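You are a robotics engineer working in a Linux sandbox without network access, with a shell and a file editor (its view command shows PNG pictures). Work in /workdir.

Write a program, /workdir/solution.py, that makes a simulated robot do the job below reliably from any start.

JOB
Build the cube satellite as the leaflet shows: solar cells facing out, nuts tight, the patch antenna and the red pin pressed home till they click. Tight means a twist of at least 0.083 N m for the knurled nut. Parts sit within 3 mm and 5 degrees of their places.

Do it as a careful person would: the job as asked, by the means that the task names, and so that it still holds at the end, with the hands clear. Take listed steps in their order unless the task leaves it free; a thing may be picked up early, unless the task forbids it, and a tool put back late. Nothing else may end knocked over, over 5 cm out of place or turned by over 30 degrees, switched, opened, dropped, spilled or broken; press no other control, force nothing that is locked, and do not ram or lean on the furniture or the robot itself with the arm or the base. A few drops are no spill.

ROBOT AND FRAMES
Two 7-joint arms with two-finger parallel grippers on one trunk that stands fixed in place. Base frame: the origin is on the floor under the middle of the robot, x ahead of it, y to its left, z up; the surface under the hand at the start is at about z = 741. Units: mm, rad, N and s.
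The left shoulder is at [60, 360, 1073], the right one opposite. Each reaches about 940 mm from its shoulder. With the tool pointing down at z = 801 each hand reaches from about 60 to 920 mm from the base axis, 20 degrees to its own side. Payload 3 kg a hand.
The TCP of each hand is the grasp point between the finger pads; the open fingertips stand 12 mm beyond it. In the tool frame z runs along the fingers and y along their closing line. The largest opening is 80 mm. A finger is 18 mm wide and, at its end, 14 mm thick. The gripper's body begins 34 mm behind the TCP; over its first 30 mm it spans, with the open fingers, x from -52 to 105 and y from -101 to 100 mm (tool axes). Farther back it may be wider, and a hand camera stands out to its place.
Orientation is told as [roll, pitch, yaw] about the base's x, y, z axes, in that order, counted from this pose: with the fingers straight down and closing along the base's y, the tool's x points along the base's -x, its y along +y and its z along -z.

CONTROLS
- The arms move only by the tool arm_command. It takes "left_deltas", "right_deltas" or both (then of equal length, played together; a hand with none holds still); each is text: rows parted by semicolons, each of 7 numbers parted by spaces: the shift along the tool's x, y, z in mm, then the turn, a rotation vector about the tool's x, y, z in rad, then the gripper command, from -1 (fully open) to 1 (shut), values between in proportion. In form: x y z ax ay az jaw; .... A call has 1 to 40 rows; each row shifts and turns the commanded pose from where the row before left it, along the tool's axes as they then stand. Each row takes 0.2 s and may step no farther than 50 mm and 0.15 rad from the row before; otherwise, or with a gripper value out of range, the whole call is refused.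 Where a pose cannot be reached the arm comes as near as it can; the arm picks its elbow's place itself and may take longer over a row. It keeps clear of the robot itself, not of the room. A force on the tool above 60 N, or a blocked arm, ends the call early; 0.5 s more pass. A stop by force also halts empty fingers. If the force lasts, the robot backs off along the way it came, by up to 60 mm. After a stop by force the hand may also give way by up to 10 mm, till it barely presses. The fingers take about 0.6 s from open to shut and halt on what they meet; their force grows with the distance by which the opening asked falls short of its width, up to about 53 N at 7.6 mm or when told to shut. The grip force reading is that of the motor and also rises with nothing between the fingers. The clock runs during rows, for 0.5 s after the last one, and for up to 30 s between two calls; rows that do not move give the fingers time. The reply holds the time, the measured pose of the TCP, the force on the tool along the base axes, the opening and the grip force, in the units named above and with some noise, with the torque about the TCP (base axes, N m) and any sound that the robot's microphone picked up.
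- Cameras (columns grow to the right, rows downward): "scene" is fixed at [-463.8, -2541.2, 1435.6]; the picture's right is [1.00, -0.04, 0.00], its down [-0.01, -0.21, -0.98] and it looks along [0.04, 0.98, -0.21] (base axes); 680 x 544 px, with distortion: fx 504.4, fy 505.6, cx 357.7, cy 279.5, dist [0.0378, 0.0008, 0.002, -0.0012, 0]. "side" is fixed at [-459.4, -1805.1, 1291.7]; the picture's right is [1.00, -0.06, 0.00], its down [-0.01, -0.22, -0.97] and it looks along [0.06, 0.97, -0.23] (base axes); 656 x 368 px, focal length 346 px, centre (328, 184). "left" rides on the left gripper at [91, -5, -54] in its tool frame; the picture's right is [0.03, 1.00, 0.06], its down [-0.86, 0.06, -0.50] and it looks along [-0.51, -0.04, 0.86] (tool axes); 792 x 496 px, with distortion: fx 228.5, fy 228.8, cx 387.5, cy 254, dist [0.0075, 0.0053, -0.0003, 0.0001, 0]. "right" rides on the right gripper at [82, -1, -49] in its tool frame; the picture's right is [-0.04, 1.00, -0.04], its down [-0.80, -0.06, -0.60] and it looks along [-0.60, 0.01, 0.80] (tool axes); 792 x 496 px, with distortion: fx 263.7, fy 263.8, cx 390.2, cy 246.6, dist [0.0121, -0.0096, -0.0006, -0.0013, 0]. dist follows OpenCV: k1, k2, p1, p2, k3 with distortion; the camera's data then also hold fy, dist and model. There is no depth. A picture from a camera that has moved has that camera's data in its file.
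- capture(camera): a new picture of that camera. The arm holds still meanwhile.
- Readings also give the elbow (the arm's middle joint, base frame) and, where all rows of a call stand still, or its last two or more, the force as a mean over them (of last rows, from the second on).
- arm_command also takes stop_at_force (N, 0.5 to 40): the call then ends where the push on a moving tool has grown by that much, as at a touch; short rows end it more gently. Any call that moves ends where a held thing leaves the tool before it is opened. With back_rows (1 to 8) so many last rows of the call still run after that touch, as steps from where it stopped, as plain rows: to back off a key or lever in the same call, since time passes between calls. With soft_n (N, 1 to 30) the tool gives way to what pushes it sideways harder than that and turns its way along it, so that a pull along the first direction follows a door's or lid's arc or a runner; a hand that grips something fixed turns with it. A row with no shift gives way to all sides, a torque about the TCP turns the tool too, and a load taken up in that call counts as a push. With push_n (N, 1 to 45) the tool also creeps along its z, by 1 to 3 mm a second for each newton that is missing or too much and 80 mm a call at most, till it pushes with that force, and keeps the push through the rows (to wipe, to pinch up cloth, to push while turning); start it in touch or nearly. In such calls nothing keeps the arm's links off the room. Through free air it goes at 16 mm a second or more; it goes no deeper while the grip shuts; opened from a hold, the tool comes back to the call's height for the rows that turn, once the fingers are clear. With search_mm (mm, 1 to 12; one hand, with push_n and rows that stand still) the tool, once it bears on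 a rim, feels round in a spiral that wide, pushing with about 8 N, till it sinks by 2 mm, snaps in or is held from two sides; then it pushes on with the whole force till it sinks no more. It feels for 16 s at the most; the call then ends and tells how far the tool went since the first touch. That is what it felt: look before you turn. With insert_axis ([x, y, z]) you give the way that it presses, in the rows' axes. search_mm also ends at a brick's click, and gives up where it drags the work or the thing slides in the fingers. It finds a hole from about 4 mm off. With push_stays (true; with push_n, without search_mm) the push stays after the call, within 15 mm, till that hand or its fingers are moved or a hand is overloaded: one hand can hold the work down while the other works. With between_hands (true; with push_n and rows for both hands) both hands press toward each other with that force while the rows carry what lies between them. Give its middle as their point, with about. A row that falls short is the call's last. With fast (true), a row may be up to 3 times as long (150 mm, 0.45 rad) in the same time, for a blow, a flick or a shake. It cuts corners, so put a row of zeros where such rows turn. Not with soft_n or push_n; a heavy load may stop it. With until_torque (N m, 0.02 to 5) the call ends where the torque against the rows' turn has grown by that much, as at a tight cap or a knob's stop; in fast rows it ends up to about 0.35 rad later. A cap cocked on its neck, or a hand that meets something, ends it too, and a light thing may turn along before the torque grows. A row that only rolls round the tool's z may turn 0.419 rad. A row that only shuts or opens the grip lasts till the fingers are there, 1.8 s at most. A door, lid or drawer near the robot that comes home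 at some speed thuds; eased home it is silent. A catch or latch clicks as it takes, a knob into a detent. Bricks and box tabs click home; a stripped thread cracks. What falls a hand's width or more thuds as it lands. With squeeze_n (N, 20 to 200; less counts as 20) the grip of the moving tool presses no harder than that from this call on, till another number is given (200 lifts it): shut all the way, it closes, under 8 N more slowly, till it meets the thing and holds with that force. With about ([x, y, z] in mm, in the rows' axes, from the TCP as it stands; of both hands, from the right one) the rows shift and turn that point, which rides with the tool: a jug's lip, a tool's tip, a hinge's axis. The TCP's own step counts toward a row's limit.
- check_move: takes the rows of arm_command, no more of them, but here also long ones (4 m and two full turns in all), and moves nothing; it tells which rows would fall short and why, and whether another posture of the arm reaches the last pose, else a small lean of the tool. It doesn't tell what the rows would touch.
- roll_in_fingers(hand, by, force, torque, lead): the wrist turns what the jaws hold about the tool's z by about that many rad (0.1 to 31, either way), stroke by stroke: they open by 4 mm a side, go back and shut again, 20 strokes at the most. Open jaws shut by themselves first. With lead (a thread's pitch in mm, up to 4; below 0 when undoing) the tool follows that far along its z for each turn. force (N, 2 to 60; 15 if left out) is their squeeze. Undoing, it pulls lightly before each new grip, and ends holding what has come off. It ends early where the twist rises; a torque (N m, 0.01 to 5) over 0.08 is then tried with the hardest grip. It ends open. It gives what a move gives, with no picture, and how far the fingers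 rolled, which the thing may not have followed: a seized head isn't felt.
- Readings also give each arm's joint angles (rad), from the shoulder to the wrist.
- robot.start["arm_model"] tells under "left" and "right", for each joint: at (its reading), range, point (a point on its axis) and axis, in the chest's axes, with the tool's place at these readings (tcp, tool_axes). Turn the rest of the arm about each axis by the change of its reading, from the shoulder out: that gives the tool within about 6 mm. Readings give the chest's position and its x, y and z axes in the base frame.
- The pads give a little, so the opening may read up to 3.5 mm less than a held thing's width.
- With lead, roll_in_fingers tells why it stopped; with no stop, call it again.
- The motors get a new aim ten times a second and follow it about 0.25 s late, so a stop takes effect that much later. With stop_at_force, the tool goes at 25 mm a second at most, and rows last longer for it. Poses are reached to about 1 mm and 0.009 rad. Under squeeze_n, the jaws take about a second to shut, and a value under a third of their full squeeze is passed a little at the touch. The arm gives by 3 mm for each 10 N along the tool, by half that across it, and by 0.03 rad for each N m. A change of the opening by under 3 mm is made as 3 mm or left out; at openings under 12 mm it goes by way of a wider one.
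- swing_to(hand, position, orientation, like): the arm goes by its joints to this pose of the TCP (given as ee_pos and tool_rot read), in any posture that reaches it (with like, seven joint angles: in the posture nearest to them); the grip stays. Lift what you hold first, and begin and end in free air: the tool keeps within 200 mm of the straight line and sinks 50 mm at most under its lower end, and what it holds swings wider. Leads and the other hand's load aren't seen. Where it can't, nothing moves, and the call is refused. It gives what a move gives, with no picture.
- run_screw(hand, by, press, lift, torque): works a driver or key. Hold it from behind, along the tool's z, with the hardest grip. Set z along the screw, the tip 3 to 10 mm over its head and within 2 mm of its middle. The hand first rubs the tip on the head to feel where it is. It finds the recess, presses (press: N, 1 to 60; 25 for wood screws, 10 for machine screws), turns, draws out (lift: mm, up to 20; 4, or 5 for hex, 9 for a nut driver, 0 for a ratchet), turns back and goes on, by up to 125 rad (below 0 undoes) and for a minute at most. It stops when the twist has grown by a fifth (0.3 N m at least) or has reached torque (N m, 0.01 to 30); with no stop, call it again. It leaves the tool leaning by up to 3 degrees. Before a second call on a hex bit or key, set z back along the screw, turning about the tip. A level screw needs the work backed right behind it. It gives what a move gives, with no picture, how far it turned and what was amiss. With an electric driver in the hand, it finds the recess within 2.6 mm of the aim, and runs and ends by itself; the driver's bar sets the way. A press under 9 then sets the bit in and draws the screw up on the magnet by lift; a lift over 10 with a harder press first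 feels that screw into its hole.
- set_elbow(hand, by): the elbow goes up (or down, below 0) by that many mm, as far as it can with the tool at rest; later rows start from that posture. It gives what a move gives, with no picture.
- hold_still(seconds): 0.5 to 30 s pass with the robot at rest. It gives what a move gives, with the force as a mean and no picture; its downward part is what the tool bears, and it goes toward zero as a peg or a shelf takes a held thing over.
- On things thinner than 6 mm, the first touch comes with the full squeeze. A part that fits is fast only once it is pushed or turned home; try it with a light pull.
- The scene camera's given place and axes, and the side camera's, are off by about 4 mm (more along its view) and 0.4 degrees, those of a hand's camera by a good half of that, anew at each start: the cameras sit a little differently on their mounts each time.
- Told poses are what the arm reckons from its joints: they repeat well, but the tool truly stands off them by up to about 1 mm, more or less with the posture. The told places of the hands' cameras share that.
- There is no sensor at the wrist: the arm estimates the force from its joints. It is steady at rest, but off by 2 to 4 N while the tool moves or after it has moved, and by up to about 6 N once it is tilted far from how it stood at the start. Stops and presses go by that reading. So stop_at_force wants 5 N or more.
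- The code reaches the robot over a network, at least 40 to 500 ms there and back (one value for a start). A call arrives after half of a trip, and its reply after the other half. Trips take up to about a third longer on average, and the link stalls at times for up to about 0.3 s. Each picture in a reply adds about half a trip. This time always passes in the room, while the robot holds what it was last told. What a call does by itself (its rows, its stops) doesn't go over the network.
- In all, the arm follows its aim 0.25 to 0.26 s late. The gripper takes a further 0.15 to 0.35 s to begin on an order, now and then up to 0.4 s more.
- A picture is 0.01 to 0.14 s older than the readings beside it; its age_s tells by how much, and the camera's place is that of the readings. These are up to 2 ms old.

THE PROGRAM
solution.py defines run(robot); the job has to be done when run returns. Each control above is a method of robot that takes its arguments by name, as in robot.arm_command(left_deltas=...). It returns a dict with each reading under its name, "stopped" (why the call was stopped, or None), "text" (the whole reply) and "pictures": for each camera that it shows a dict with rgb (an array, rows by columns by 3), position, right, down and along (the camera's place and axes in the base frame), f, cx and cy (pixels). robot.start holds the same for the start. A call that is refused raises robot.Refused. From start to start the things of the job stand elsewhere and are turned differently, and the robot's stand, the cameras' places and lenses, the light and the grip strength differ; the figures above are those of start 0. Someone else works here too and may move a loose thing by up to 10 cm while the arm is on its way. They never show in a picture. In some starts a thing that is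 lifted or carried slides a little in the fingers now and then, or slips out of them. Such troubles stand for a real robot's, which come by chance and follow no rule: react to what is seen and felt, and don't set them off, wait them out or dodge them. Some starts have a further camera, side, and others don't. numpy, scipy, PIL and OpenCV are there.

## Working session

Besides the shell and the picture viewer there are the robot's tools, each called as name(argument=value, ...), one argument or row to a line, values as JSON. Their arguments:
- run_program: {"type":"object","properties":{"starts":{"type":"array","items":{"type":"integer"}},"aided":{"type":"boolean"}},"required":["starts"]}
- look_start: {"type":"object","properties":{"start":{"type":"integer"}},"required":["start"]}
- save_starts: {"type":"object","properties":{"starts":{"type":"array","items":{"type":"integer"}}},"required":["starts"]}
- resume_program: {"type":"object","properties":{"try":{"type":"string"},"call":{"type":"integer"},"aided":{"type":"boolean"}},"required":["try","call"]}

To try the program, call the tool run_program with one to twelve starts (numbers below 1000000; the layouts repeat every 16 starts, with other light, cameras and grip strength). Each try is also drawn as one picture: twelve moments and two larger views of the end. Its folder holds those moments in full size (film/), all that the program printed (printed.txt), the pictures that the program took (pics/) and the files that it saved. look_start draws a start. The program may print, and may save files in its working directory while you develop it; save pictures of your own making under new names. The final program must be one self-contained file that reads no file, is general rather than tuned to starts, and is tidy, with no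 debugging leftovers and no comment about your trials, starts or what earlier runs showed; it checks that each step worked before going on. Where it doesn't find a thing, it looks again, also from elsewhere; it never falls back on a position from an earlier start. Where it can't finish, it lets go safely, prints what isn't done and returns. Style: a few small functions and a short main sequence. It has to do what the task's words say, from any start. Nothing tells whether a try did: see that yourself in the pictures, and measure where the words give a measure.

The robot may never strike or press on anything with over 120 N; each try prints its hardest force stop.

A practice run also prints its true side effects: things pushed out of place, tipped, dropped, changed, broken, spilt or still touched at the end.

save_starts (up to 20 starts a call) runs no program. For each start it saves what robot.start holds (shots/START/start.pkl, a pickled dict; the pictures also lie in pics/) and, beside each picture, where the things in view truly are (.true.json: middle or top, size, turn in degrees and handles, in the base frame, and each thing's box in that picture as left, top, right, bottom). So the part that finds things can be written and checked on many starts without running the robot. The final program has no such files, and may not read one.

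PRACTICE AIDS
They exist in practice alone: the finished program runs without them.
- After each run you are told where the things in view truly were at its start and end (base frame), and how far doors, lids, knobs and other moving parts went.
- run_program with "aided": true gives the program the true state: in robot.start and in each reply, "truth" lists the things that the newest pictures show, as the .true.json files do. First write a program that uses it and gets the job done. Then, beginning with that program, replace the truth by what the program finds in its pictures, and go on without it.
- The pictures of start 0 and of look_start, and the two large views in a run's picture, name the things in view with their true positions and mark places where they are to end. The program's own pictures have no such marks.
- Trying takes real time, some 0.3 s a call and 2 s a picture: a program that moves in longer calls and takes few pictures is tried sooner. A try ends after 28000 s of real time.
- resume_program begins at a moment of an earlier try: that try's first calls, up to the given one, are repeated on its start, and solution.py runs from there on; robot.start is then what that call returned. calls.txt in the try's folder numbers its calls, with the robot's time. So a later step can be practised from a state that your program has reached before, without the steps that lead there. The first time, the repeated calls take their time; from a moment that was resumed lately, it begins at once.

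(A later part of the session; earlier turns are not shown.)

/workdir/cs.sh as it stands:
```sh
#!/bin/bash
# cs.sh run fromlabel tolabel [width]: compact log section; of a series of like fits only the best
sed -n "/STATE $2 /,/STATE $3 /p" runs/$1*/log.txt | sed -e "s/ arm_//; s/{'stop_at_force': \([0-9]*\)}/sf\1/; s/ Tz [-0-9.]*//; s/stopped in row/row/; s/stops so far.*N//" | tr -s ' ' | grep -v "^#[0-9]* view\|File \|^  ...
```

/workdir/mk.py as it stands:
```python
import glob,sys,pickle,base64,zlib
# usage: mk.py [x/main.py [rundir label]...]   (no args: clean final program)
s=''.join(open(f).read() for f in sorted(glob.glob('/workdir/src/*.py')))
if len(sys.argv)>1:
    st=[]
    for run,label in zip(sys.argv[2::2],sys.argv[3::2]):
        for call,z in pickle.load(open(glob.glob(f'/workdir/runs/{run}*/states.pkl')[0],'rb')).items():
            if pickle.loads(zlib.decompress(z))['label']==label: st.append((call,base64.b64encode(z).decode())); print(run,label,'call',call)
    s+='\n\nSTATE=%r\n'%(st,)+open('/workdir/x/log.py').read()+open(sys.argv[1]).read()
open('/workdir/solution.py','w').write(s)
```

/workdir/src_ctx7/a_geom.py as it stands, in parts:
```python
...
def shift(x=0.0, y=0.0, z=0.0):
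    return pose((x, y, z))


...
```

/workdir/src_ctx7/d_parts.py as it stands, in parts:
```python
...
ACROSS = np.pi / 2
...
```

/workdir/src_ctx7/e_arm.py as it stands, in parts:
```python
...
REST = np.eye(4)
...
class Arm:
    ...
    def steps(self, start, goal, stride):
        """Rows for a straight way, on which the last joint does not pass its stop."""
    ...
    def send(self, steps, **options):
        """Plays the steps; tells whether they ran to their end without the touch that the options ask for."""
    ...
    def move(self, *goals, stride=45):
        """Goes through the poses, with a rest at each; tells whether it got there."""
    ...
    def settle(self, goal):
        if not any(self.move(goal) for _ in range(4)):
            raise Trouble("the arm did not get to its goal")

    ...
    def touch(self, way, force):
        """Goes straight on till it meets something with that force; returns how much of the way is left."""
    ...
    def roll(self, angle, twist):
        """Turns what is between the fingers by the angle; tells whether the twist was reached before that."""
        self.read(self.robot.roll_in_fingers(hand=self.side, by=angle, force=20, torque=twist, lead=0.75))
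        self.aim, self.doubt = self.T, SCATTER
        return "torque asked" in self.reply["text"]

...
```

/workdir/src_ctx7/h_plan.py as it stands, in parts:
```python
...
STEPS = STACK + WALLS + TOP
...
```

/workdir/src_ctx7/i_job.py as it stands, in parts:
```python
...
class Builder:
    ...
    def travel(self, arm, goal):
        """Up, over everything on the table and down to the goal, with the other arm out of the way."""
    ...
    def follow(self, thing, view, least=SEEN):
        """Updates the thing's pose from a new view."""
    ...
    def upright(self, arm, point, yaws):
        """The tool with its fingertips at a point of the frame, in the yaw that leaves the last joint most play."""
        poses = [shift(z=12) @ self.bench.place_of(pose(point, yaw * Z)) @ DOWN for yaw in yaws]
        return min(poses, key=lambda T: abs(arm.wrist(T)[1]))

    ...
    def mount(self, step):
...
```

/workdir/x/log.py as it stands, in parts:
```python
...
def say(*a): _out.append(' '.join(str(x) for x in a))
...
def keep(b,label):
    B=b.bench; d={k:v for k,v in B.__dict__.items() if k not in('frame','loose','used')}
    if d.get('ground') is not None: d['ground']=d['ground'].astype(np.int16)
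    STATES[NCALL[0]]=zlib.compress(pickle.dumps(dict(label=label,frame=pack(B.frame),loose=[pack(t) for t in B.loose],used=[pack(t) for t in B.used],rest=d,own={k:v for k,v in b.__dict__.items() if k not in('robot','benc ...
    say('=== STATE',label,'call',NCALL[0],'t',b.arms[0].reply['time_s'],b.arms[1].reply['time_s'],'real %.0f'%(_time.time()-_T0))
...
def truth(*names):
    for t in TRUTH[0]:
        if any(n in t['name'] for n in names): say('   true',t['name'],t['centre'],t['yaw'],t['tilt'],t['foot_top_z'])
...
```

```bash
cd /workdir && grep -h " roll " runs/01[4-9]*/log.txt runs/02[0-7]*/log.txt | tr -s ' ' | cut -c1-250 | head -50; ./cs.sh 030_start52 step11 step12 200 | sed "s/{'by.*75}//" | tail -75
```

```text
#214 r roll {'by': 12, 'force': 20, 'torque': 0.12, 'lead': 1} [714.4 70.6 880.1] F [-0.2 -0.1 0.6] Tz -0.03 w 22.9 0.1 fingers rolled: 12.008 | strokes: 6
#216 r roll {'by': 12, 'force': 20, 'torque': 0.12, 'lead': 1} [714.3 69.9 879.2] F [0.2 0.5 0.9] Tz 0.03 w 22.9 0.2 fingers rolled: 12.008 | strokes: 5
#218 r roll {'by': 12, 'force': 20, 'torque': 0.12, 'lead': 1} [714.9 68.8 878.1] F [ 0.2 1. -1.6] Tz 0.09 w 23.5 0.1 fingers rolled: 8.343 | strokes: 6 | stopped: the twist at the wrist rose to the torque asked for
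#247 r roll {'by': 8, 'force': 20, 'torque': 0.12, 'lead': 0.75} [406.1 324. 915.6] F [0.8 1.2 0.7] Tz -0.07 w 0.0 0.0 fingers rolled: 0.0 | strokes: 0 | stopped: the jaws are shut, and hold nothing
#249 r roll {'by': 8, 'force': 20, 'torque': 0.12, 'lead': 0.75} [406.1 324. 915.6] F [0.9 1.1 0.6] Tz -0.07 w 0.0 0.1 fingers rolled: 0.0 | strokes: 0 | stopped: the jaws are shut, and hold nothing
#251 r roll {'by': 1.5, 'force': 20, 'torque': 0.16, 'lead': 0.75} [406.1 324. 915.6] F [0.8 1.3 0.5] Tz -0.07 w 0.0 0.1 fingers rolled: 0.0 | strokes: 0 | stopped: the jaws are shut, and hold nothing
#253 r roll {'by': 1.5, 'force': 20, 'torque': 0.2, 'lead': 0.75} [406.1 324. 915.6] F [0.9 1.3 0.7] Tz -0.07 w 0.0 0.0 fingers rolled: 0.0 | strokes: 0 | stopped: the jaws are shut, and hold nothing
#255 r roll {'by': 1.5, 'force': 20, 'torque': 0.3, 'lead': 0.75} [406.1 324. 915.6] F [0.9 1.2 0.6] Tz -0.07 w 0.0 0.0 fingers rolled: 0.0 | strokes: 0 | stopped: the jaws are shut, and hold nothing
#257 r roll {'by': 1.5, 'force': 20, 'torque': 0.5, 'lead': 0.75} [406.1 324. 915.6] F [0.8 1.3 0.6] Tz -0.08 w 0.0 0.0 fingers rolled: 0.0 | strokes: 0 | stopped: the jaws are shut, and hold nothing
#248 r roll {'by': 10, 'force': 20, 'torque': 0.12, 'lead': 0.75} [715.2 69.5 876.5] F [ 0.1 0.4 -1.2] Tz -0.16 w 0.0 0.0 fingers rolled: 0.0 | strokes: 0 | stopped: the jaws are shut, and hold nothing
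#250 r roll {'by': 10, 'force': 20, 'torque': 0.12, 'lead': 0.75} [715.2 69.5 876.5] F [ 0.3 0.4 -1.2] Tz -0.15 w 0.0 0.0 fingers rolled: 0.0 | strokes: 0 | stopped: the jaws are shut, and hold nothing
#252 r roll {'by': 10, 'force': 20, 'torque': 0.12, 'lead': 0.75} [715.2 69.5 876.5] F [ 0.2 0.3 -1.2] Tz -0.15 w 0.0 0.0 fingers rolled: 0.0 | strokes: 0 | stopped: the jaws are shut, and hold nothing
#254 r roll {'by': 1.5, 'force': 20, 'torque': 0.16, 'lead': 0.75} [715.2 69.5 876.5] F [ 0. 0.5 -1.3] Tz -0.16 w 0.0 0.0 fingers rolled: 0.0 | strokes: 0 | stopped: the jaws are shut, and hold nothing
#256 r roll {'by': 1.5, 'force': 20, 'torque': 0.2, 'lead': 0.75} [715.2 69.5 876.5] F [ 0.1 0.4 -1.3] Tz -0.16 w 0.0 0.1 fingers rolled: 0.0 | strokes: 0 | stopped: the jaws are shut, and hold nothing
#258 r roll {'by': 1.5, 'force': 20, 'torque': 0.25, 'lead': 0.75} [715.2 69.5 876.5] F [ 0.1 0.5 -1.2] Tz -0.15 w 0.0 0.0 fingers rolled: 0.0 | strokes: 0 | stopped: the jaws are shut, and hold nothing
#260 r roll {'by': 1.5, 'force': 20, 'torque': 0.3, 'lead': 0.75} [715.2 69.5 876.5] F [ 0.1 0.3 -1.2] Tz -0.16 w 0.0 0.0 fingers rolled: 0.0 | strokes: 0 | stopped: the jaws are shut, and hold nothing
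#262 r roll {'by': 1.5, 'force': 20, 'torque': 0.4, 'lead': 0.75} [715.2 69.5 876.5] F [ 0.1 0.3 -1.3] Tz -0.14 w 0.0 0.0 fingers rolled: 0.0 | strokes: 0 | stopped: the jaws are shut, and hold nothing
#264 r roll {'by': 1.5, 'force': 20, 'torque': 0.6, 'lead': 0.75} [715.2 69.5 876.5] F [ 0. 0.3 -1.3] Tz -0.15 w 0.0 0.0 fingers rolled: 0.0 | strokes: 0 | stopped: the jaws are shut, and hold nothing
#254 r roll {'by': 10, 'force': 20, 'torque': 0.12, 'lead': 0.5} [716.1 69.9 881.3] F [-1.1 -0.6 -0.5] Tz -0.14 w 23.3 0.0 fingers rolled: 4.869 | strokes: 4 | stopped: the twist at the wrist rose to the torque asked for
#256 r roll {'by': 10, 'force': 20, 'torque': 0.12, 'lead': 0.5} [715.5 69.6 881.1] F [0. 0.1 3.4] Tz -0.09 w 22.9 0.0 fingers rolled: 2.705 | strokes: 3 | stopped: the twist at the wrist rose to the torque asked for
#258 r roll {'by': 10, 'force': 20, 'torque': 0.12, 'lead': 0.5} [715.1 66.7 883.4] F [ 0.5 0.9 -0.7] Tz -0.07 w 0.0 36.7 fingers rolled: 5.725 | strokes: 4 | stopped: the grip shut on nothing
#284 r {'squeeze_n': 200} [ 722.4 -245.9 757.3] F [-0.1 0.6 -1.5] w 13.8 57.2 q0.8,-0.1 
#285 r [591. 124. 893.2] F [-0.3 -0.2 -1.6] w 13.8 57.3 q0.7,-0.0 
 fit 300 firm knurled nut [63] sup 0.84 at [591.38 123.53 871.9 ] 7.7 moved [ 0.49 -0.01 0.04] [-0. 0.05 0. ]
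 fit 302 follow frame [63] sup 0.72 at [625.7 99.58 732.01] 7.8 moved [-0.25 -0.1 0.18] [-0. 0. 0.2]
 fit 308 best_slid knurled nut [63] sup 0.84 at [589.46 123.34 872.86] 7.7 moved [-0.23 0.04 3.93] [-0.17 -2.39 -0. ]
#287 r [591.2 123. 881.7] F [-1.8 0.1 -1.3] w 13.8 56.6 q0.7,-0.0 
#288 r sf12 [591.4 123.2 864.5] F [-2.5 -2.6 6.4] w 13.8 57.3 q0.8,-0.0 
#289 r [591.4 123.2 864.5] F [-0.2 -0.1 -0.5] w 23.8 0.0 q0.8,-0.0 
#290 r [590.9 122.8 910.3] F [-0.3 1.1 -0.6] w 23.8 0.2 q0.7,-0.0 
#291 r [590.9 122.8 910.2] F [-0.3 1.1 -0.7] w 80.0 0.2 q0.7,-0.0 
#292 r [591.2 123.4 907.3] F [ 0.1 1.9 -1.5] w 80.0 0.0 q0.7,0.4 
 fit 315 follow frame [64] sup 0.72 at [625.98 99.38 731.97] 7.9 moved [ 0.25 -0.24 -0.04] [ 0. -0. 0.14]
#294 r [591.7 123.3 876.9] F [-1. 0.2 0.1] w 21.5 0.0 q0.8,0.5 
#295 r sf10 [590.9 122.7 859.3] F [ 0. 0.6 -0.2] w 21.5 0.0 q0.8,0.5 
#296 r {'squeeze_n': 20} [590.9 122.7 859.4] F [-0.1 0.6 -0.4] w 14.2 16.1 q0.8,0.5 
#297 r {'squeeze_n': 20} [591.4 123.2 859.2] F [-0.6 0.3 -1.3] w 21.2 0.0 q0.8,0.5 
#298 r [591.5 123.2 859.2] F [-0.5 0.2 -1.2] w 21.2 0.2 q0.8,0.5 
#299 r {'squeeze_n': 20} [590.4 123.4 859.6] F [0.2 0.5 0. ] w 21.2 0.0 q0.8,0.5 
#300 r [590.9 123.1 859.7] F [-0.1 0.7 0. ] w 21.2 0.0 q0.8,0.5 
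#301 r {'squeeze_n': 20} [591.1 123.2 859.6] F [ 0.7 1. -1.8] w 21.0 0.0 q0.8,0.5 
#302 r [591.4 123.1 859.8] F [ 0.4 1.5 -1.8] w 21.0 0.0 q0.8,0.5 
#303 r {'squeeze_n': 20} [591.6 122.8 860. ] F [-0.2 1.3 -1.4] w 21.0 0.0 q0.8,0.5 
#304 r [591.5 123.1 860.1] F [ 0. 1.2 -1.6] w 21.0 0.0 q0.8,0.5 
#305 r roll  [591.5 123. 860. ] F [-1.6 -0.1 -0.6] w 23.2 0.1 q0.8,0.3 fingers rolled: 1.152 | strokes: 2
#306 r [591.5 122.8 859. ] F [-0.8 1.2 -1.2] w 20.2 0.1 q0.8,0.5 
#307 r roll  [591.2 122.6 859. ] F [-0.3 1.5 0. ] w 23.2 0.0 q0.8,0.3 fingers rolled: 1.152 | strokes: 2
#308 r [591. 123.7 860.3] F [-0.4 0.9 -0.9] w 20.2 0.1 q0.8,0.5 
#309 r roll  [591. 123.6 860. ] F [ 0.1 0.1 -0.9] w 23.2 0.0 q0.8,0.3 fingers rolled: 1.152 | strokes: 2
#310 r [592.5 122.8 859.9] F [-1.4 -0.3 -1.5] w 20.2 0.0 q0.9,0.5 
#311 r [590.9 122.9 859.8] F [ 0.2 0.4 -1.8] w 20.2 0.0 q0.8,0.5 
#312 r roll  [591.1 123.4 859.8] F [ 0.1 -0.2 -0.6] w 23.2 0.0 q0.8,0.3 fingers rolled: 1.152 | strokes: 2
#313 r [591.1 122.2 860.1] F [0.7 0. 0.8] w 20.2 0.1 q0.9,0.5 
#314 r roll  [591. 122.4 860.2] F [-0.3 2.6 -1.8] w 23.2 0.0 q0.8,0.3 fingers rolled: 1.152 | strokes: 2
#315 r [591.9 123.2 860. ] F [-1.8 0.5 0.9] w 20.2 0.1 q0.9,0.5 
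#316 r roll  [591.5 123.1 859.8] F [ 0.7 0.3 -1.1] w 23.2 0.1 q0.8,0.3 fingers rolled: 1.152 | strokes: 2
#317 r [591.6 123.3 859.9] F [-0.8 1.5 -1.3] w 20.2 0.1 q0.9,0.5 
#318 r roll  [591.5 123.3 859.9] F [-1.2 -0.2 0.7] w 23.2 0.0 q0.8,0.3 fingers rolled: 1.152 | strokes: 2
#319 r [592.2 123.4 860.1] F [-1.3 0.1 0.5] w 20.2 0.0 q0.9,0.5 
#320 r roll  [591.3 122.5 859.9] F [-0.2 -0.2 -1.3] w 23.0 0.1 q0.8,0.4 fingers rolled: 1.152 | strokes: 2
#321 r [591.1 123.3 860. ] F [-1.2 0.9 -0.6] w 20.0 0.1 q0.9,0.6 
#322 r roll  [591.3 123.6 859.6] F [-0.9 0.5 0.8] w 23.2 0.1 q0.8,0.4 fingers rolled: 1.152 | strokes: 2
#323 r [591.4 122.5 859.7] F [ 0.4 -0.3 -1.5] w 20.2 0.1 q0.9,0.6 
#324 r roll  [591.3 122.8 859.8] F [-0.6 0.5 -0.7] w 23.0 0.0 q0.8,0.4 fingers rolled: 1.152 | strokes: 2
#325 r [591.5 122.4 859.2] F [-0.5 0.1 -0.8] w 20.0 0.1 q0.9,0.6 
#326 r roll  [591.2 122.2 859.2] F [-1.6 0.4 -1.5] w 23.2 0.0 q0.8,0.4 fingers rolled: 1.152 | strokes: 2
#327 r [590.8 123.4 860.3] F [-0.5 0.2 -1. ] w 20.2 0.0 q0.9,0.6 
#328 r roll  [590.8 123.3 860. ] F [-0.1 1.1 -0.8] w 23.0 0.0 q0.8,0.4 fingers rolled: 1.152 | strokes: 2
#329 r [592.1 123. 859.9] F [-0.2 0.5 -0.8] w 20.0 0.1 q0.9,0.6 
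#330 r roll  [591.6 122.7 859.9] F [ 0. -0.3 -1.6] w 23.2 0.0 q0.8,0.4 fingers rolled: 1.152 | strokes: 2
#331 r [591.6 122.9 860.4] F [ 0.7 -0.2 -0.6] w 20.2 0.0 q0.9,0.6 
#332 r roll  [591.4 122.6 860.1] F [-0.5 -0.3 -1.7] w 23.0 0.0 q0.8,0.4 fingers rolled: 1.152 | strokes: 2
#333 r [592.2 122.6 860. ] F [-0.8 1.1 -0.9] w 20.0 0.1 q0.9,0.6 
#334 r roll  [591.5 122.5 859.6] F [-0.1 2.6 -1. ] w 23.2 0.0 q0.8,0.4 fingers rolled: 1.152 | strokes: 2
#335 r [591.8 123.4 860.2] F [-1.1 1.3 -1.9] w 20.2 0.1 q0.9,0.6 
#336 r roll  [591.5 123.1 860. ] F [-1.7 1.4 0.5] w 23.2 0.1 q0.8,0.4 fingers rolled: 1.152 | strokes: 2
#337 r [591.4 122.9 859.8] F [-1. 0.9 -0.1] w 20.2 0.1 q0.9,0.6 
#338 r roll  [590.9 123.5 859.8] F [0.7 1. 0.2] w 23.2 0.0 q0.8,0.4 fingers rolled: 1.152 | strokes: 2
#339 r [592.2 122.4 859.2] F [ 0.3 0.1 -1.4] w 20.2 0.0 q0.9,0.6 
#340 r [591.4 123.8 859.6] F [ 0. 0. -0.9] w 20.2 0.1 q0.9,0.6 
#341 r roll  [591.1 122.7 859.7] F [-1. 1.4 0.8] w 23.2 0.0 q0.8,0.4 fingers rolled: 1.152 | strokes: 2
#342 r [592. 123. 859.9] F [-0.6 1.3 -0.8] w 20.2 0.0 q0.9,0.6 
#343 r roll  [591.7 123.3 859.9] F [ 0.1 1.7 -2. ] w 23.2 0.2 q0.8,0.4 fingers rolled: 1.152 | strokes: 2
#344 r [591.5 123.4 860. ] F [-2.6 0.1 -1.6] w 20.2 0.0 q0.9,0.6 
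#345 r roll  [591.1 123.2 859.8] F [-1.4 -0.1 -1.7] w 23.2 0.0 q0.9,0.5 fingers rolled: 0.838 | strokes: 2 | stopped: the twist at the wrist rose
#346 r [592. 123. 860.] F [-0.4 1.1 -0.6] w 20.2 0.1 q0.9,0.6 
#347 r roll  [591.7 122.9 859.2] F [-0.3 0.3 -0.8] w 23.2 0.2 q0.9,0.5 fingers rolled: 0.035 | strokes: 2 | stopped: the twist at the wrist rose 
#348 r [591.7 123.2 859.5] F [-0.8 0.5 -1.6] w 20.2 0.1 q0.9,0.6 
#349 r {'squeeze_n': 200} [591.4 123.1 859.5] F [-0.7 -0.1 -1.1] w 21.5 0.0 q0.9,0.5 
#350 r [591.6 123.1 890.4] F [ 1.1 0.3 -1.7] w 21.5 0.1 q0.8,0.5 
 true satellite frame [625.0, 99.0, 792.0] 6.0 0 [732.0, 852.0]
 true knurled nut [591.0, 123.0, 847.0] 62.0 0 [839.0, 855.0]
 true knurled nut [741.0, -301.0, 744.0] -123.0 0 [736.0, 752.0]
 true knurled nut [767.0, -337.0, 744.0] 2.0 0 [736.0, 752.0]
 true knurled nut [804.0, -330.0, 744.0] -29.0 0 [736.0, 752.0]
=== STATE step12 call 350 t 686.9 1022.3 real 1929
```

```bash
cd /workdir && ls -d runs/028*; for d in runs/028*; do echo == $d; grep -h -E "torque': 0\.[2-9]|torque asked|true knurled|true satel" $d/log.txt | tr -s ' ' | cut -c1-230 | head -40; done; grep -h -B3 -A8 "#214 r roll" runs/014*/log.txt | tr -s ' ' | cut -c1-200
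```

```text
runs/028_start35
== runs/028_start35
#309 l roll {'by': 1.4, 'force': 20, 'torque': 0.13, 'lead': 0.75} [678.7 122.5 877.7] F [ 1.2 1.1 -0.4] Tz -0.03 w 24.6 0.1 fingers rolled: 0.82 | strokes: 2 | stopped: the twist at the wrist rose to the torque asked for
#405 l roll {'by': 1.4, 'force': 20, 'torque': 0.13, 'lead': 0.75} [681.6 59.8 878. ] F [1.2 0. 1.2] Tz 0.08 w 23.7 0.0 fingers rolled: 0.035 | strokes: 2 | stopped: the twist at the wrist rose to the torque asked for
 true satellite frame [650.0, 92.0, 809.0] -92.0 0 [747.0, 870.0]
 true satellite frame [650.0, 92.0, 809.0] -92.0 0 [747.0, 870.0]
nut z 858.9426796123372 seat 854.9225319843669
#213 view 2 right
=== STATE on0 call 213 t 491.0 512.6 real 372
#214 r roll {'by': 12, 'force': 20, 'torque': 0.12, 'lead': 1} [714.4 70.6 880.1] F [-0.2 -0.1 0.6] Tz -0.03 w 22.9 0.1 fingers rolled: 12.008 | strokes: 6
#215 view 3 right
 true satellite frame [687.0, 39.0, 809.0] -87.0 0 [749.0, 868.0]
#216 r roll {'by': 12, 'force': 20, 'torque': 0.12, 'lead': 1} [714.3 69.9 879.2] F [0.2 0.5 0.9] Tz 0.03 w 22.9 0.2 fingers rolled: 12.008 | strokes: 5
#217 view 4 right
 true satellite frame [687.0, 38.0, 809.0] -88.0 0 [749.0, 868.0]
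#218 r roll {'by': 12, 'force': 20, 'torque': 0.12, 'lead': 1} [714.9 68.8 878.1] F [ 0.2 1. -1.6] Tz 0.09 w 23.5 0.1 fingers rolled: 8.343 | strokes: 6 | stopped: the twist at the wrist rose to the t
#219 view 5 right
 true satellite frame [687.0, 38.0, 809.0] -88.0 0 [749.0, 868.0]
```

```bash
cd /workdir && ls runs | tail -40 | tr '\n' ' '; ls runs/028_start35; sed -n '/#28[0-9]/,$p' runs/028_start35/log.txt | tr -s ' ' | cut -c1-170 | sed -n '15,75p'; ls x; cat x/m8.py
```

```text
014_start22 015_start22 016_start22 017_start22 018_start22 019_start22 020_start22 021_start22 022_start22 023_start22 024_start22 025_start32 025_start33 025_start34 025_start35 026_start32 026_start33 026_start34 026_start35 027_start33 027_start34 027_start35 027_start36 028_start35 029_start37 029_start38 029_start39 029_start40 029_start41 029_start42 029_start43 029_start44 029_start45 029_start46 029_start47 029_start48 030_start49 030_start50 030_start51 030_start52 calls.txt
film
film.png
log.pkl
log.txt
pics
printed.txt
solution.py
states.pkl
#288 l roll {'by': 1.4, 'force': 20, 'torque': 0.13, 'lead': 0.75} [676.3 121.8 877.6] F [ 1.8 -0.6 1.4] Tz 0.15 w 24.6 0.1 fingers rolled: 1.396 | strokes: 2
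#289 view 9 left
 nut post False [] frame [([648.0, 91.0, 809.0], -91.0)] q7 -2.042 t 690.6 real 670
#290 l arm_ [678.2 120.4 877.6] F [1.1 0.8 0.8] Tz -0.04 w 20.5 0.1 
 nut pre [] frame [([648.0, 91.0, 809.0], -91.0)] q7 -0.677 t 693.7 real 671
#291 l roll {'by': 1.4, 'force': 20, 'torque': 0.13, 'lead': 0.75} [677.3 121.6 878.4] F [ 1.3 -0.4 0. ] Tz 0.14 w 24.3 0.1 fingers rolled: 1.396 | strokes: 2
#292 view 10 left
 nut post False [] frame [([649.0, 91.0, 809.0], -92.0)] q7 -2.051 t 701.0 real 692
#293 l arm_ [677.7 120.3 877. ] F [-0.5 0. 1.5] Tz 0.3 w 21.4 0.0 
 nut pre [] frame [([649.0, 91.0, 809.0], -92.0)] q7 -0.681 t 704.1 real 693
#294 l roll {'by': 1.4, 'force': 20, 'torque': 0.13, 'lead': 0.75} [676.5 122. 876.8] F [1.6 0.3 1.2] Tz -0.03 w 24.6 0.0 fingers rolled: 1.396 | strokes: 2
#295 view 11 left
 nut post False [] frame [([649.0, 91.0, 809.0], -91.0)] q7 -2.047 t 711.7 real 718
#296 l arm_ [678.1 120.1 878.3] F [ 0.6 -0.5 0.8] Tz -0.09 w 20.5 0.1 
 nut pre [] frame [([649.0, 91.0, 809.0], -91.0)] q7 -0.681 t 714.8 real 719
#297 l roll {'by': 1.4, 'force': 20, 'torque': 0.13, 'lead': 0.75} [677.1 122.4 878.5] F [0.7 0.1 0.9] Tz 0.13 w 24.6 0.1 fingers rolled: 1.396 | strokes: 2
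#298 view 12 left
 nut post False [] frame [([649.0, 91.0, 809.0], -92.0)] q7 -2.046 t 722.1 real 743
#299 l arm_ [677.6 119.8 877.7] F [ 1.5 -1. 0.9] Tz -0.04 w 20.5 0.0 
 nut pre [] frame [([649.0, 91.0, 809.0], -92.0)] q7 -0.682 t 725.2 real 745
#300 l roll {'by': 1.4, 'force': 20, 'torque': 0.13, 'lead': 0.75} [676. 122.2 877.6] F [ 0.2 -0.5 0.7] Tz 0.24 w 24.6 0.0 fingers rolled: 1.396 | strokes: 2
#301 view 13 left
 nut post False [] frame [([649.0, 92.0, 809.0], -92.0)] q7 -2.046 t 732.5 real 767
#302 l arm_ [678.6 120.4 877.4] F [ 1. -0.1 0.8] Tz 0.19 w 20.5 0.0 
 nut pre [] frame [([649.0, 92.0, 809.0], -92.0)] q7 -0.681 t 735.6 real 769
#303 l roll {'by': 1.4, 'force': 20, 'torque': 0.13, 'lead': 0.75} [677. 122.2 877.3] F [0.8 0.4 0.7] Tz 0.17 w 24.6 0.0 fingers rolled: 1.396 | strokes: 2
#304 view 14 left
 nut post False [] frame [([649.0, 92.0, 809.0], -92.0)] q7 -2.046 t 742.9 real 794
#305 l arm_ [677.9 121.4 877.6] F [-0.1 -0.9 1.5] Tz 0.0 w 20.5 0.2 
 nut pre [] frame [([649.0, 92.0, 809.0], -92.0)] q7 -0.682 t 746.0 real 795
#306 l roll {'by': 1.4, 'force': 20, 'torque': 0.13, 'lead': 0.75} [677.8 122.4 877.6] F [2.5 0.3 1.1] Tz 0.17 w 24.3 0.0 fingers rolled: 1.396 | strokes: 2
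#307 view 15 left
 nut post False [] frame [([649.0, 92.0, 809.0], -92.0)] q7 -2.049 t 753.3 real 819
#308 l arm_ [677.6 120. 877.9] F [1.6 1.1 1.9] Tz -0.08 w 21.4 0.0 
 nut pre [] frame [([649.0, 92.0, 809.0], -92.0)] q7 -0.679 t 756.5 real 820
#309 l roll {'by': 1.4, 'force': 20, 'torque': 0.13, 'lead': 0.75} [678.7 122.5 877.7] F [ 1.2 1.1 -0.4] Tz -0.03 w 24.6 0.1 fingers rolled: 0.82 | strokes: 2 | stopped: 
#310 view 16 left
 nut post True [] frame [([649.0, 92.0, 809.0], -92.0)] q7 -0.948 t 773.0 real 875
#311 l arm_ [678.9 122.5 877.6] F [ 0.1 -0.5 1.4] Tz 0.26 w 20.5 0.1 
#312 l arm_ [678.9 122.5 877.6] F [ 0.9 -0.5 1.8] Tz 0.19 w 20.5 0.1 
#313 l arm_ [678.9 122.6 877.5] F [ 0.6 -0.7 2. ] Tz 0.17 w 20.5 0.1 
#314 l arm_ [678.9 122.5 877.6] F [ 1.4 -0.4 1.7] Tz 0.12 w 20.5 0.0 
#315 l arm_ [678.9 122.5 877.5] F [ 1.4 -0.8 1.5] Tz 0.15 w 20.5 0.0 
#316 l arm_ [678.9 122.5 877.6] F [ 1.5 -0.5 1.3] Tz 0.13 w 20.5 0.1 
#317 l arm_ [678.9 122.5 877.6] F [ 1.2 -0.5 1.2] Tz 0.12 w 20.5 0.0 
#318 l arm_ [678.8 122.5 877.5] F [ 1. -0.6 1.2] Tz 0.02 w 20.5 0.1 
#319 l arm_ [678.8 122.5 877.5] F [ 1.4 -0.6 0.8] Tz 0.06 w 20.5 0.0 
#320 l arm_ {'squeeze_n': 200} [678.8 122.5 877.4] F [-1. 2.3 13.2] Tz 0.06 w 14.1 31.9 
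#321 l arm_ [678.9 122.5 877.4] F [-2.9 2.3 13.3] Tz 0.11 w 14.1 32.2 
#322 l arm_ [678.8 122.5 877.4] F [-1.4 2.8 13.9] Tz 0.19 w 14.1 32.1 
#323 l arm_ [678.8 122.5 877.4] F [-1.3 1.7 12.9] Tz 0.13 w 14.1 31.6 
#324 l arm_ [678.9 122.5 877.4] F [-2.2 2.2 13.6] Tz 0.09 w 14.1 32.0 
#325 l arm_ [678.8 122.5 877.4] F [-0.4 1.3 12.9] Tz 0.17 w 14.1 31.7 
#326 l arm_ [678.8 122.5 877.4] F [-2.3 2.5 13.8] Tz 0.21 w 14.1 32.0 
#327 l arm_ [678.8 122.5 877.4] F [-3.1 3.4 14.9] Tz 0.26 w 14.1 32.3 
#328 l arm_ [678.8 122.5 877.4] F [-0.5 1.8 12.1] Tz 0.23 w 14.1 31.6 
#329 l arm_ [678.8 122.5 877.4] F [-3.3 3.5 14.1] Tz 0.12 w 14.1 32.1 
#330 l arm_ [678.8 122.5 877.4] F [-0.2 2.1 11.5] Tz 0.17 w 14.1 32.2 
#331 l arm_ [678.8 122.5 877.3] F [-2.2 2.3 12.5] Tz 0.19 w 14.1 32.4 
#332 l arm_ [678.8 122.5 877.3] F [-1.8 1.7 12.2] Tz 0.15 w 14.1 31.5 
#333 l arm_ [678.8 122.5 877.3] F [-1.9 2. 12.8] Tz 0.11 w 14.1 31.9 
collect.py
log.py
m1.py
m10.py
m2.py
m3.py
m4.py
m5.py
m6.py
m7.py
m8.py
m9.py
def main(b):
    l,r=b.arms
    for a,o in (l,r),(r,l):
        b.park(o); a.move(shift(760,330*a.sign,1000)@DOWN)
        T=shift(640,-230*a.sign,1150)@spin(a.sign*np.pi/2)@spin(-1.57,Y)@DOWN
        o.move(shift(600,-300*a.sign,1080)@spin(a.sign*np.pi/2)@DOWN,T); o.look(); say(a.reply[a.side+'_joint angles'],a.reply[a.side+'_elbow'])
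        o.move(shift(600,-300*a.sign,1080)@spin(a.sign*np.pi/2)@DOWN)
```

```bash
cd /workdir && export OMP_NUM_THREADS=1 && cat > x/m11.py <<'EOF'
_print=print
def print(*a): say('PRINT',*a)
def screw_on(self, arm, step):
    rod = step.seats[0][:3, 3]
    yaws = np.arctan2(rod[1], rod[0]) + np.array([ACROSS, -ACROSS])
    def look():
        self.follow(self.bench.frame, arm.look()); truth('nut','frame'); say('   real %.0f'%(_time.time()-_T0), arm.reply['time_s'], 'q7', arm.joints[6])
    self.travel(arm, self.upright(arm, rod + 50 * Z, yaws))
    look()
    T = self.upright(arm, rod + 11.2 * Z, yaws)
    arm.opening = 40
    arm.settle(shift(z=15) @ T)
    arm.touch(-20 * Z, 8); arm.send(3*[REST]); say('   disc', arm.T[2,3]-T[2,3], arm.aim[2,3]-T[2,3])
    for z in (-3,-2,-1,0,1,2):
        arm.send(arm.steps(arm.aim, shift(z=z)@T, 45)+3*[REST]); arm.aim=shift(z=z)@T; say('   at',z,arm.T[2,3]-T[2,3])
    tight=0
    for i in range(8):
        T = self.upright(arm, rod + 12.9 * Z, yaws)
        arm.opening = 24
        arm.settle(shift(z=15) @ T)
        arm.settle(T)
        tight += arm.roll(12 if not tight else 2, [.13,.13,.2,.3][tight])
        arm.move(shift(z=15) @ arm.aim, self.upright(arm, rod + 50 * Z, yaws))
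        look()
        if tight==4: break
Builder.screw_on=screw_on
def main(b):
    B=b.bench
    for i,step in list(enumerate(STEPS))[len(B.used):][:1]:
        b.mount(step); keep(b,'step%d'%i)
EOF
python3 mk.py x/m11.py 030_start51 step11 030_start52 step11 030_start49 step11 030_start50 step11
```

```text
030_start51 step11 call 281
030_start52 step11 call 277
030_start49 step11 call 303
030_start50 step11 call 254
```

resume_program(
  try="030_start51",
  call=281,
  aided=true,
)

```text
start 51: the program ran to its end; ended at 1251 s after 139 calls; force stops 0; side effects: none; picture: runs/031_start51/film.png
truly, at the start (base frame, mm): satellite frame middle [782.0, 80.0, 809.0], turned -107.0 degrees; battery board middle [788.0, -414.0, 765.0], turned -172.0 degrees; spacer bar middle [792.0, 275.0, 765.0], turned 147.0 degrees; spacer bar middle [755.0, 303.0, 765.0], turned -180.0 degrees; computer board middle [789.0, -287.0, 765.0], turned 130.0 degrees; spacer bar middle [713.0, 297.0, 765.0], turned -21.0 degrees; spacer bar middle [659.0, 287.0, 765.0], turned -180.0 degrees; radio board middle [646.0, -399.0, 759.0], turned -42.0 degrees; antenna deck middle [668.0, -274.0, 775.0], turned -93.0 degrees; solar panel middle [732.0, -65.0, 797.0], turned -101.0 degrees; solar panel middle [765.0, -72.0, 797.0], turned -101.0 degrees; solar panel middle [798.0, -79.0, 797.0], turned -101.0 degrees; solar panel middle [831.0, -85.0, 797.0], turned -101.0 degrees; knurled nut middle [800.0, 349.0, 760.0], turned 58.0 degrees; knurled nut middle [753.0, 365.0, 760.0], turned -104.0 degrees; knurled nut middle [700.0, 354.0, 760.0], turned -12.0 degrees
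truly, at the end (base frame, mm): satellite frame middle [655.0, 83.0, 809.0], turned -115.0 degrees; battery board middle [655.0, 83.0, 782.0], turned -115.0 degrees; spacer bar middle [645.0, 52.0, 812.0], turned -115.0 degrees; spacer bar middle [668.0, 111.0, 812.0], turned 65.0 degrees; computer board middle [654.0, 82.0, 811.0], turned -115.0 degrees; spacer bar middle [645.0, 52.0, 784.0], turned 66.0 degrees; radio board middle [655.0, 82.0, 833.0], turned -115.0 degrees; antenna deck middle [655.0, 83.0, 851.0], turned -115.0 degrees; solar panel middle [614.0, 102.0, 809.0], turned -115.0 degrees; solar panel middle [636.0, 42.0, 809.0], turned -24.0 degrees; solar panel middle [674.0, 124.0, 808.0], turned 155.0 degrees; solar panel middle [696.0, 64.0, 808.0], turned 65.0 degrees; knurled nut middle [800.0, 349.0, 760.0], turned 58.0 degrees; knurled nut middle [753.0, 365.0, 760.0], turned -104.0 degrees; knurled nut middle [700.0, 354.0, 760.0], turned -12.0 degrees; knurled nut middle [694.0, 100.0, 865.0], turned -153.0 degrees
part, self.seat)
    ~~~~~~~~~~~~~~~~~~~^^^^^^^^^^^^^^^^^
  File "solution.py", line 829, in build_in
    self.loose.remove(part)
    ~~~~~~~~~~~~~~~~~^^^^^^
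ValueError: list.remove(x): x not in list
```

resume_program(
  try="030_start52",
  call=277,
  aided=true,
)

```text
start 52: the program ran to its end; ended at 1195 s after 105 calls; force stops 0; side effects: none; picture: runs/032_start52/film.png
truly, at the start (base frame, mm): satellite frame middle [668.0, 68.0, 792.0], turned 22.0 degrees; battery board middle [735.0, 299.0, 750.0], turned 101.0 degrees; spacer bar middle [765.0, -185.0, 749.0], turned 128.0 degrees; spacer bar middle [769.0, -242.0, 749.0], turned -1.0 degrees; computer board middle [724.0, 412.0, 750.0], turned -169.0 degrees; spacer bar middle [831.0, -268.0, 749.0], turned 130.0 degrees; spacer bar middle [861.0, -296.0, 749.0], turned 105.0 degrees; radio board middle [598.0, 287.0, 743.0], turned 76.0 degrees; antenna deck middle [600.0, 404.0, 759.0], turned 51.0 degrees; solar panel middle [752.0, -47.0, 781.0], turned -73.0 degrees; solar panel middle [784.0, -38.0, 781.0], turned -73.0 degrees; solar panel middle [815.0, -28.0, 781.0], turned -73.0 degrees; solar panel middle [846.0, -19.0, 781.0], turned -73.0 degrees; knurled nut middle [722.0, -246.0, 744.0], turned 103.0 degrees; knurled nut middle [740.0, -301.0, 744.0], turned -123.0 degrees; knurled nut middle [767.0, -337.0, 744.0], turned 2.0 degrees
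truly, at the end (base frame, mm): satellite frame middle [588.0, 76.0, 792.0], turned -50.0 degrees; battery board middle [588.0, 75.0, 766.0], turned -50.0 degrees; computer board middle [588.0, 75.0, 794.0], turned -50.0 degrees; radio board middle [588.0, 75.0, 816.0], turned -50.0 degrees; antenna deck middle [588.0, 75.0, 834.0], turned -50.0 degrees; solar panel middle [555.0, 47.0, 792.0], turned -50.0 degrees; solar panel middle [622.0, 104.0, 792.0], turned 130.0 degrees; solar panel middle [560.0, 109.0, 792.0], turned -140.0 degrees; solar panel middle [617.0, 42.0, 792.0], turned 40.0 degrees; knurled nut middle [590.0, 117.0, 848.0], turned 4.0 degrees; knurled nut middle [741.0, -301.0, 744.0], turned -123.0 degrees; knurled nut middle [767.0, -337.0, 744.0], turned 2.0 degrees; knurled nut middle [804.0, -330.0, 744.0], turned -29.0 degrees; patch antenna middle [720.0, -345.0, 742.0], turned -60.0 degrees; safety pin middle [649.0, -79.0, 739.0], turned -174.0 degrees; pink kit tray middle [671.0, 350.0, 738.0], turned -88.0 degrees
lf.screw_on, arm, step)
    ~~~~~~~~~~~~^^^^^^^^^^^^^^^^^^^^^^^^^^
  File "solution.py", line 1301, in persist
    raise Failure("the troubles do not end")
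<run_path>.Failure: the troubles do not end
```

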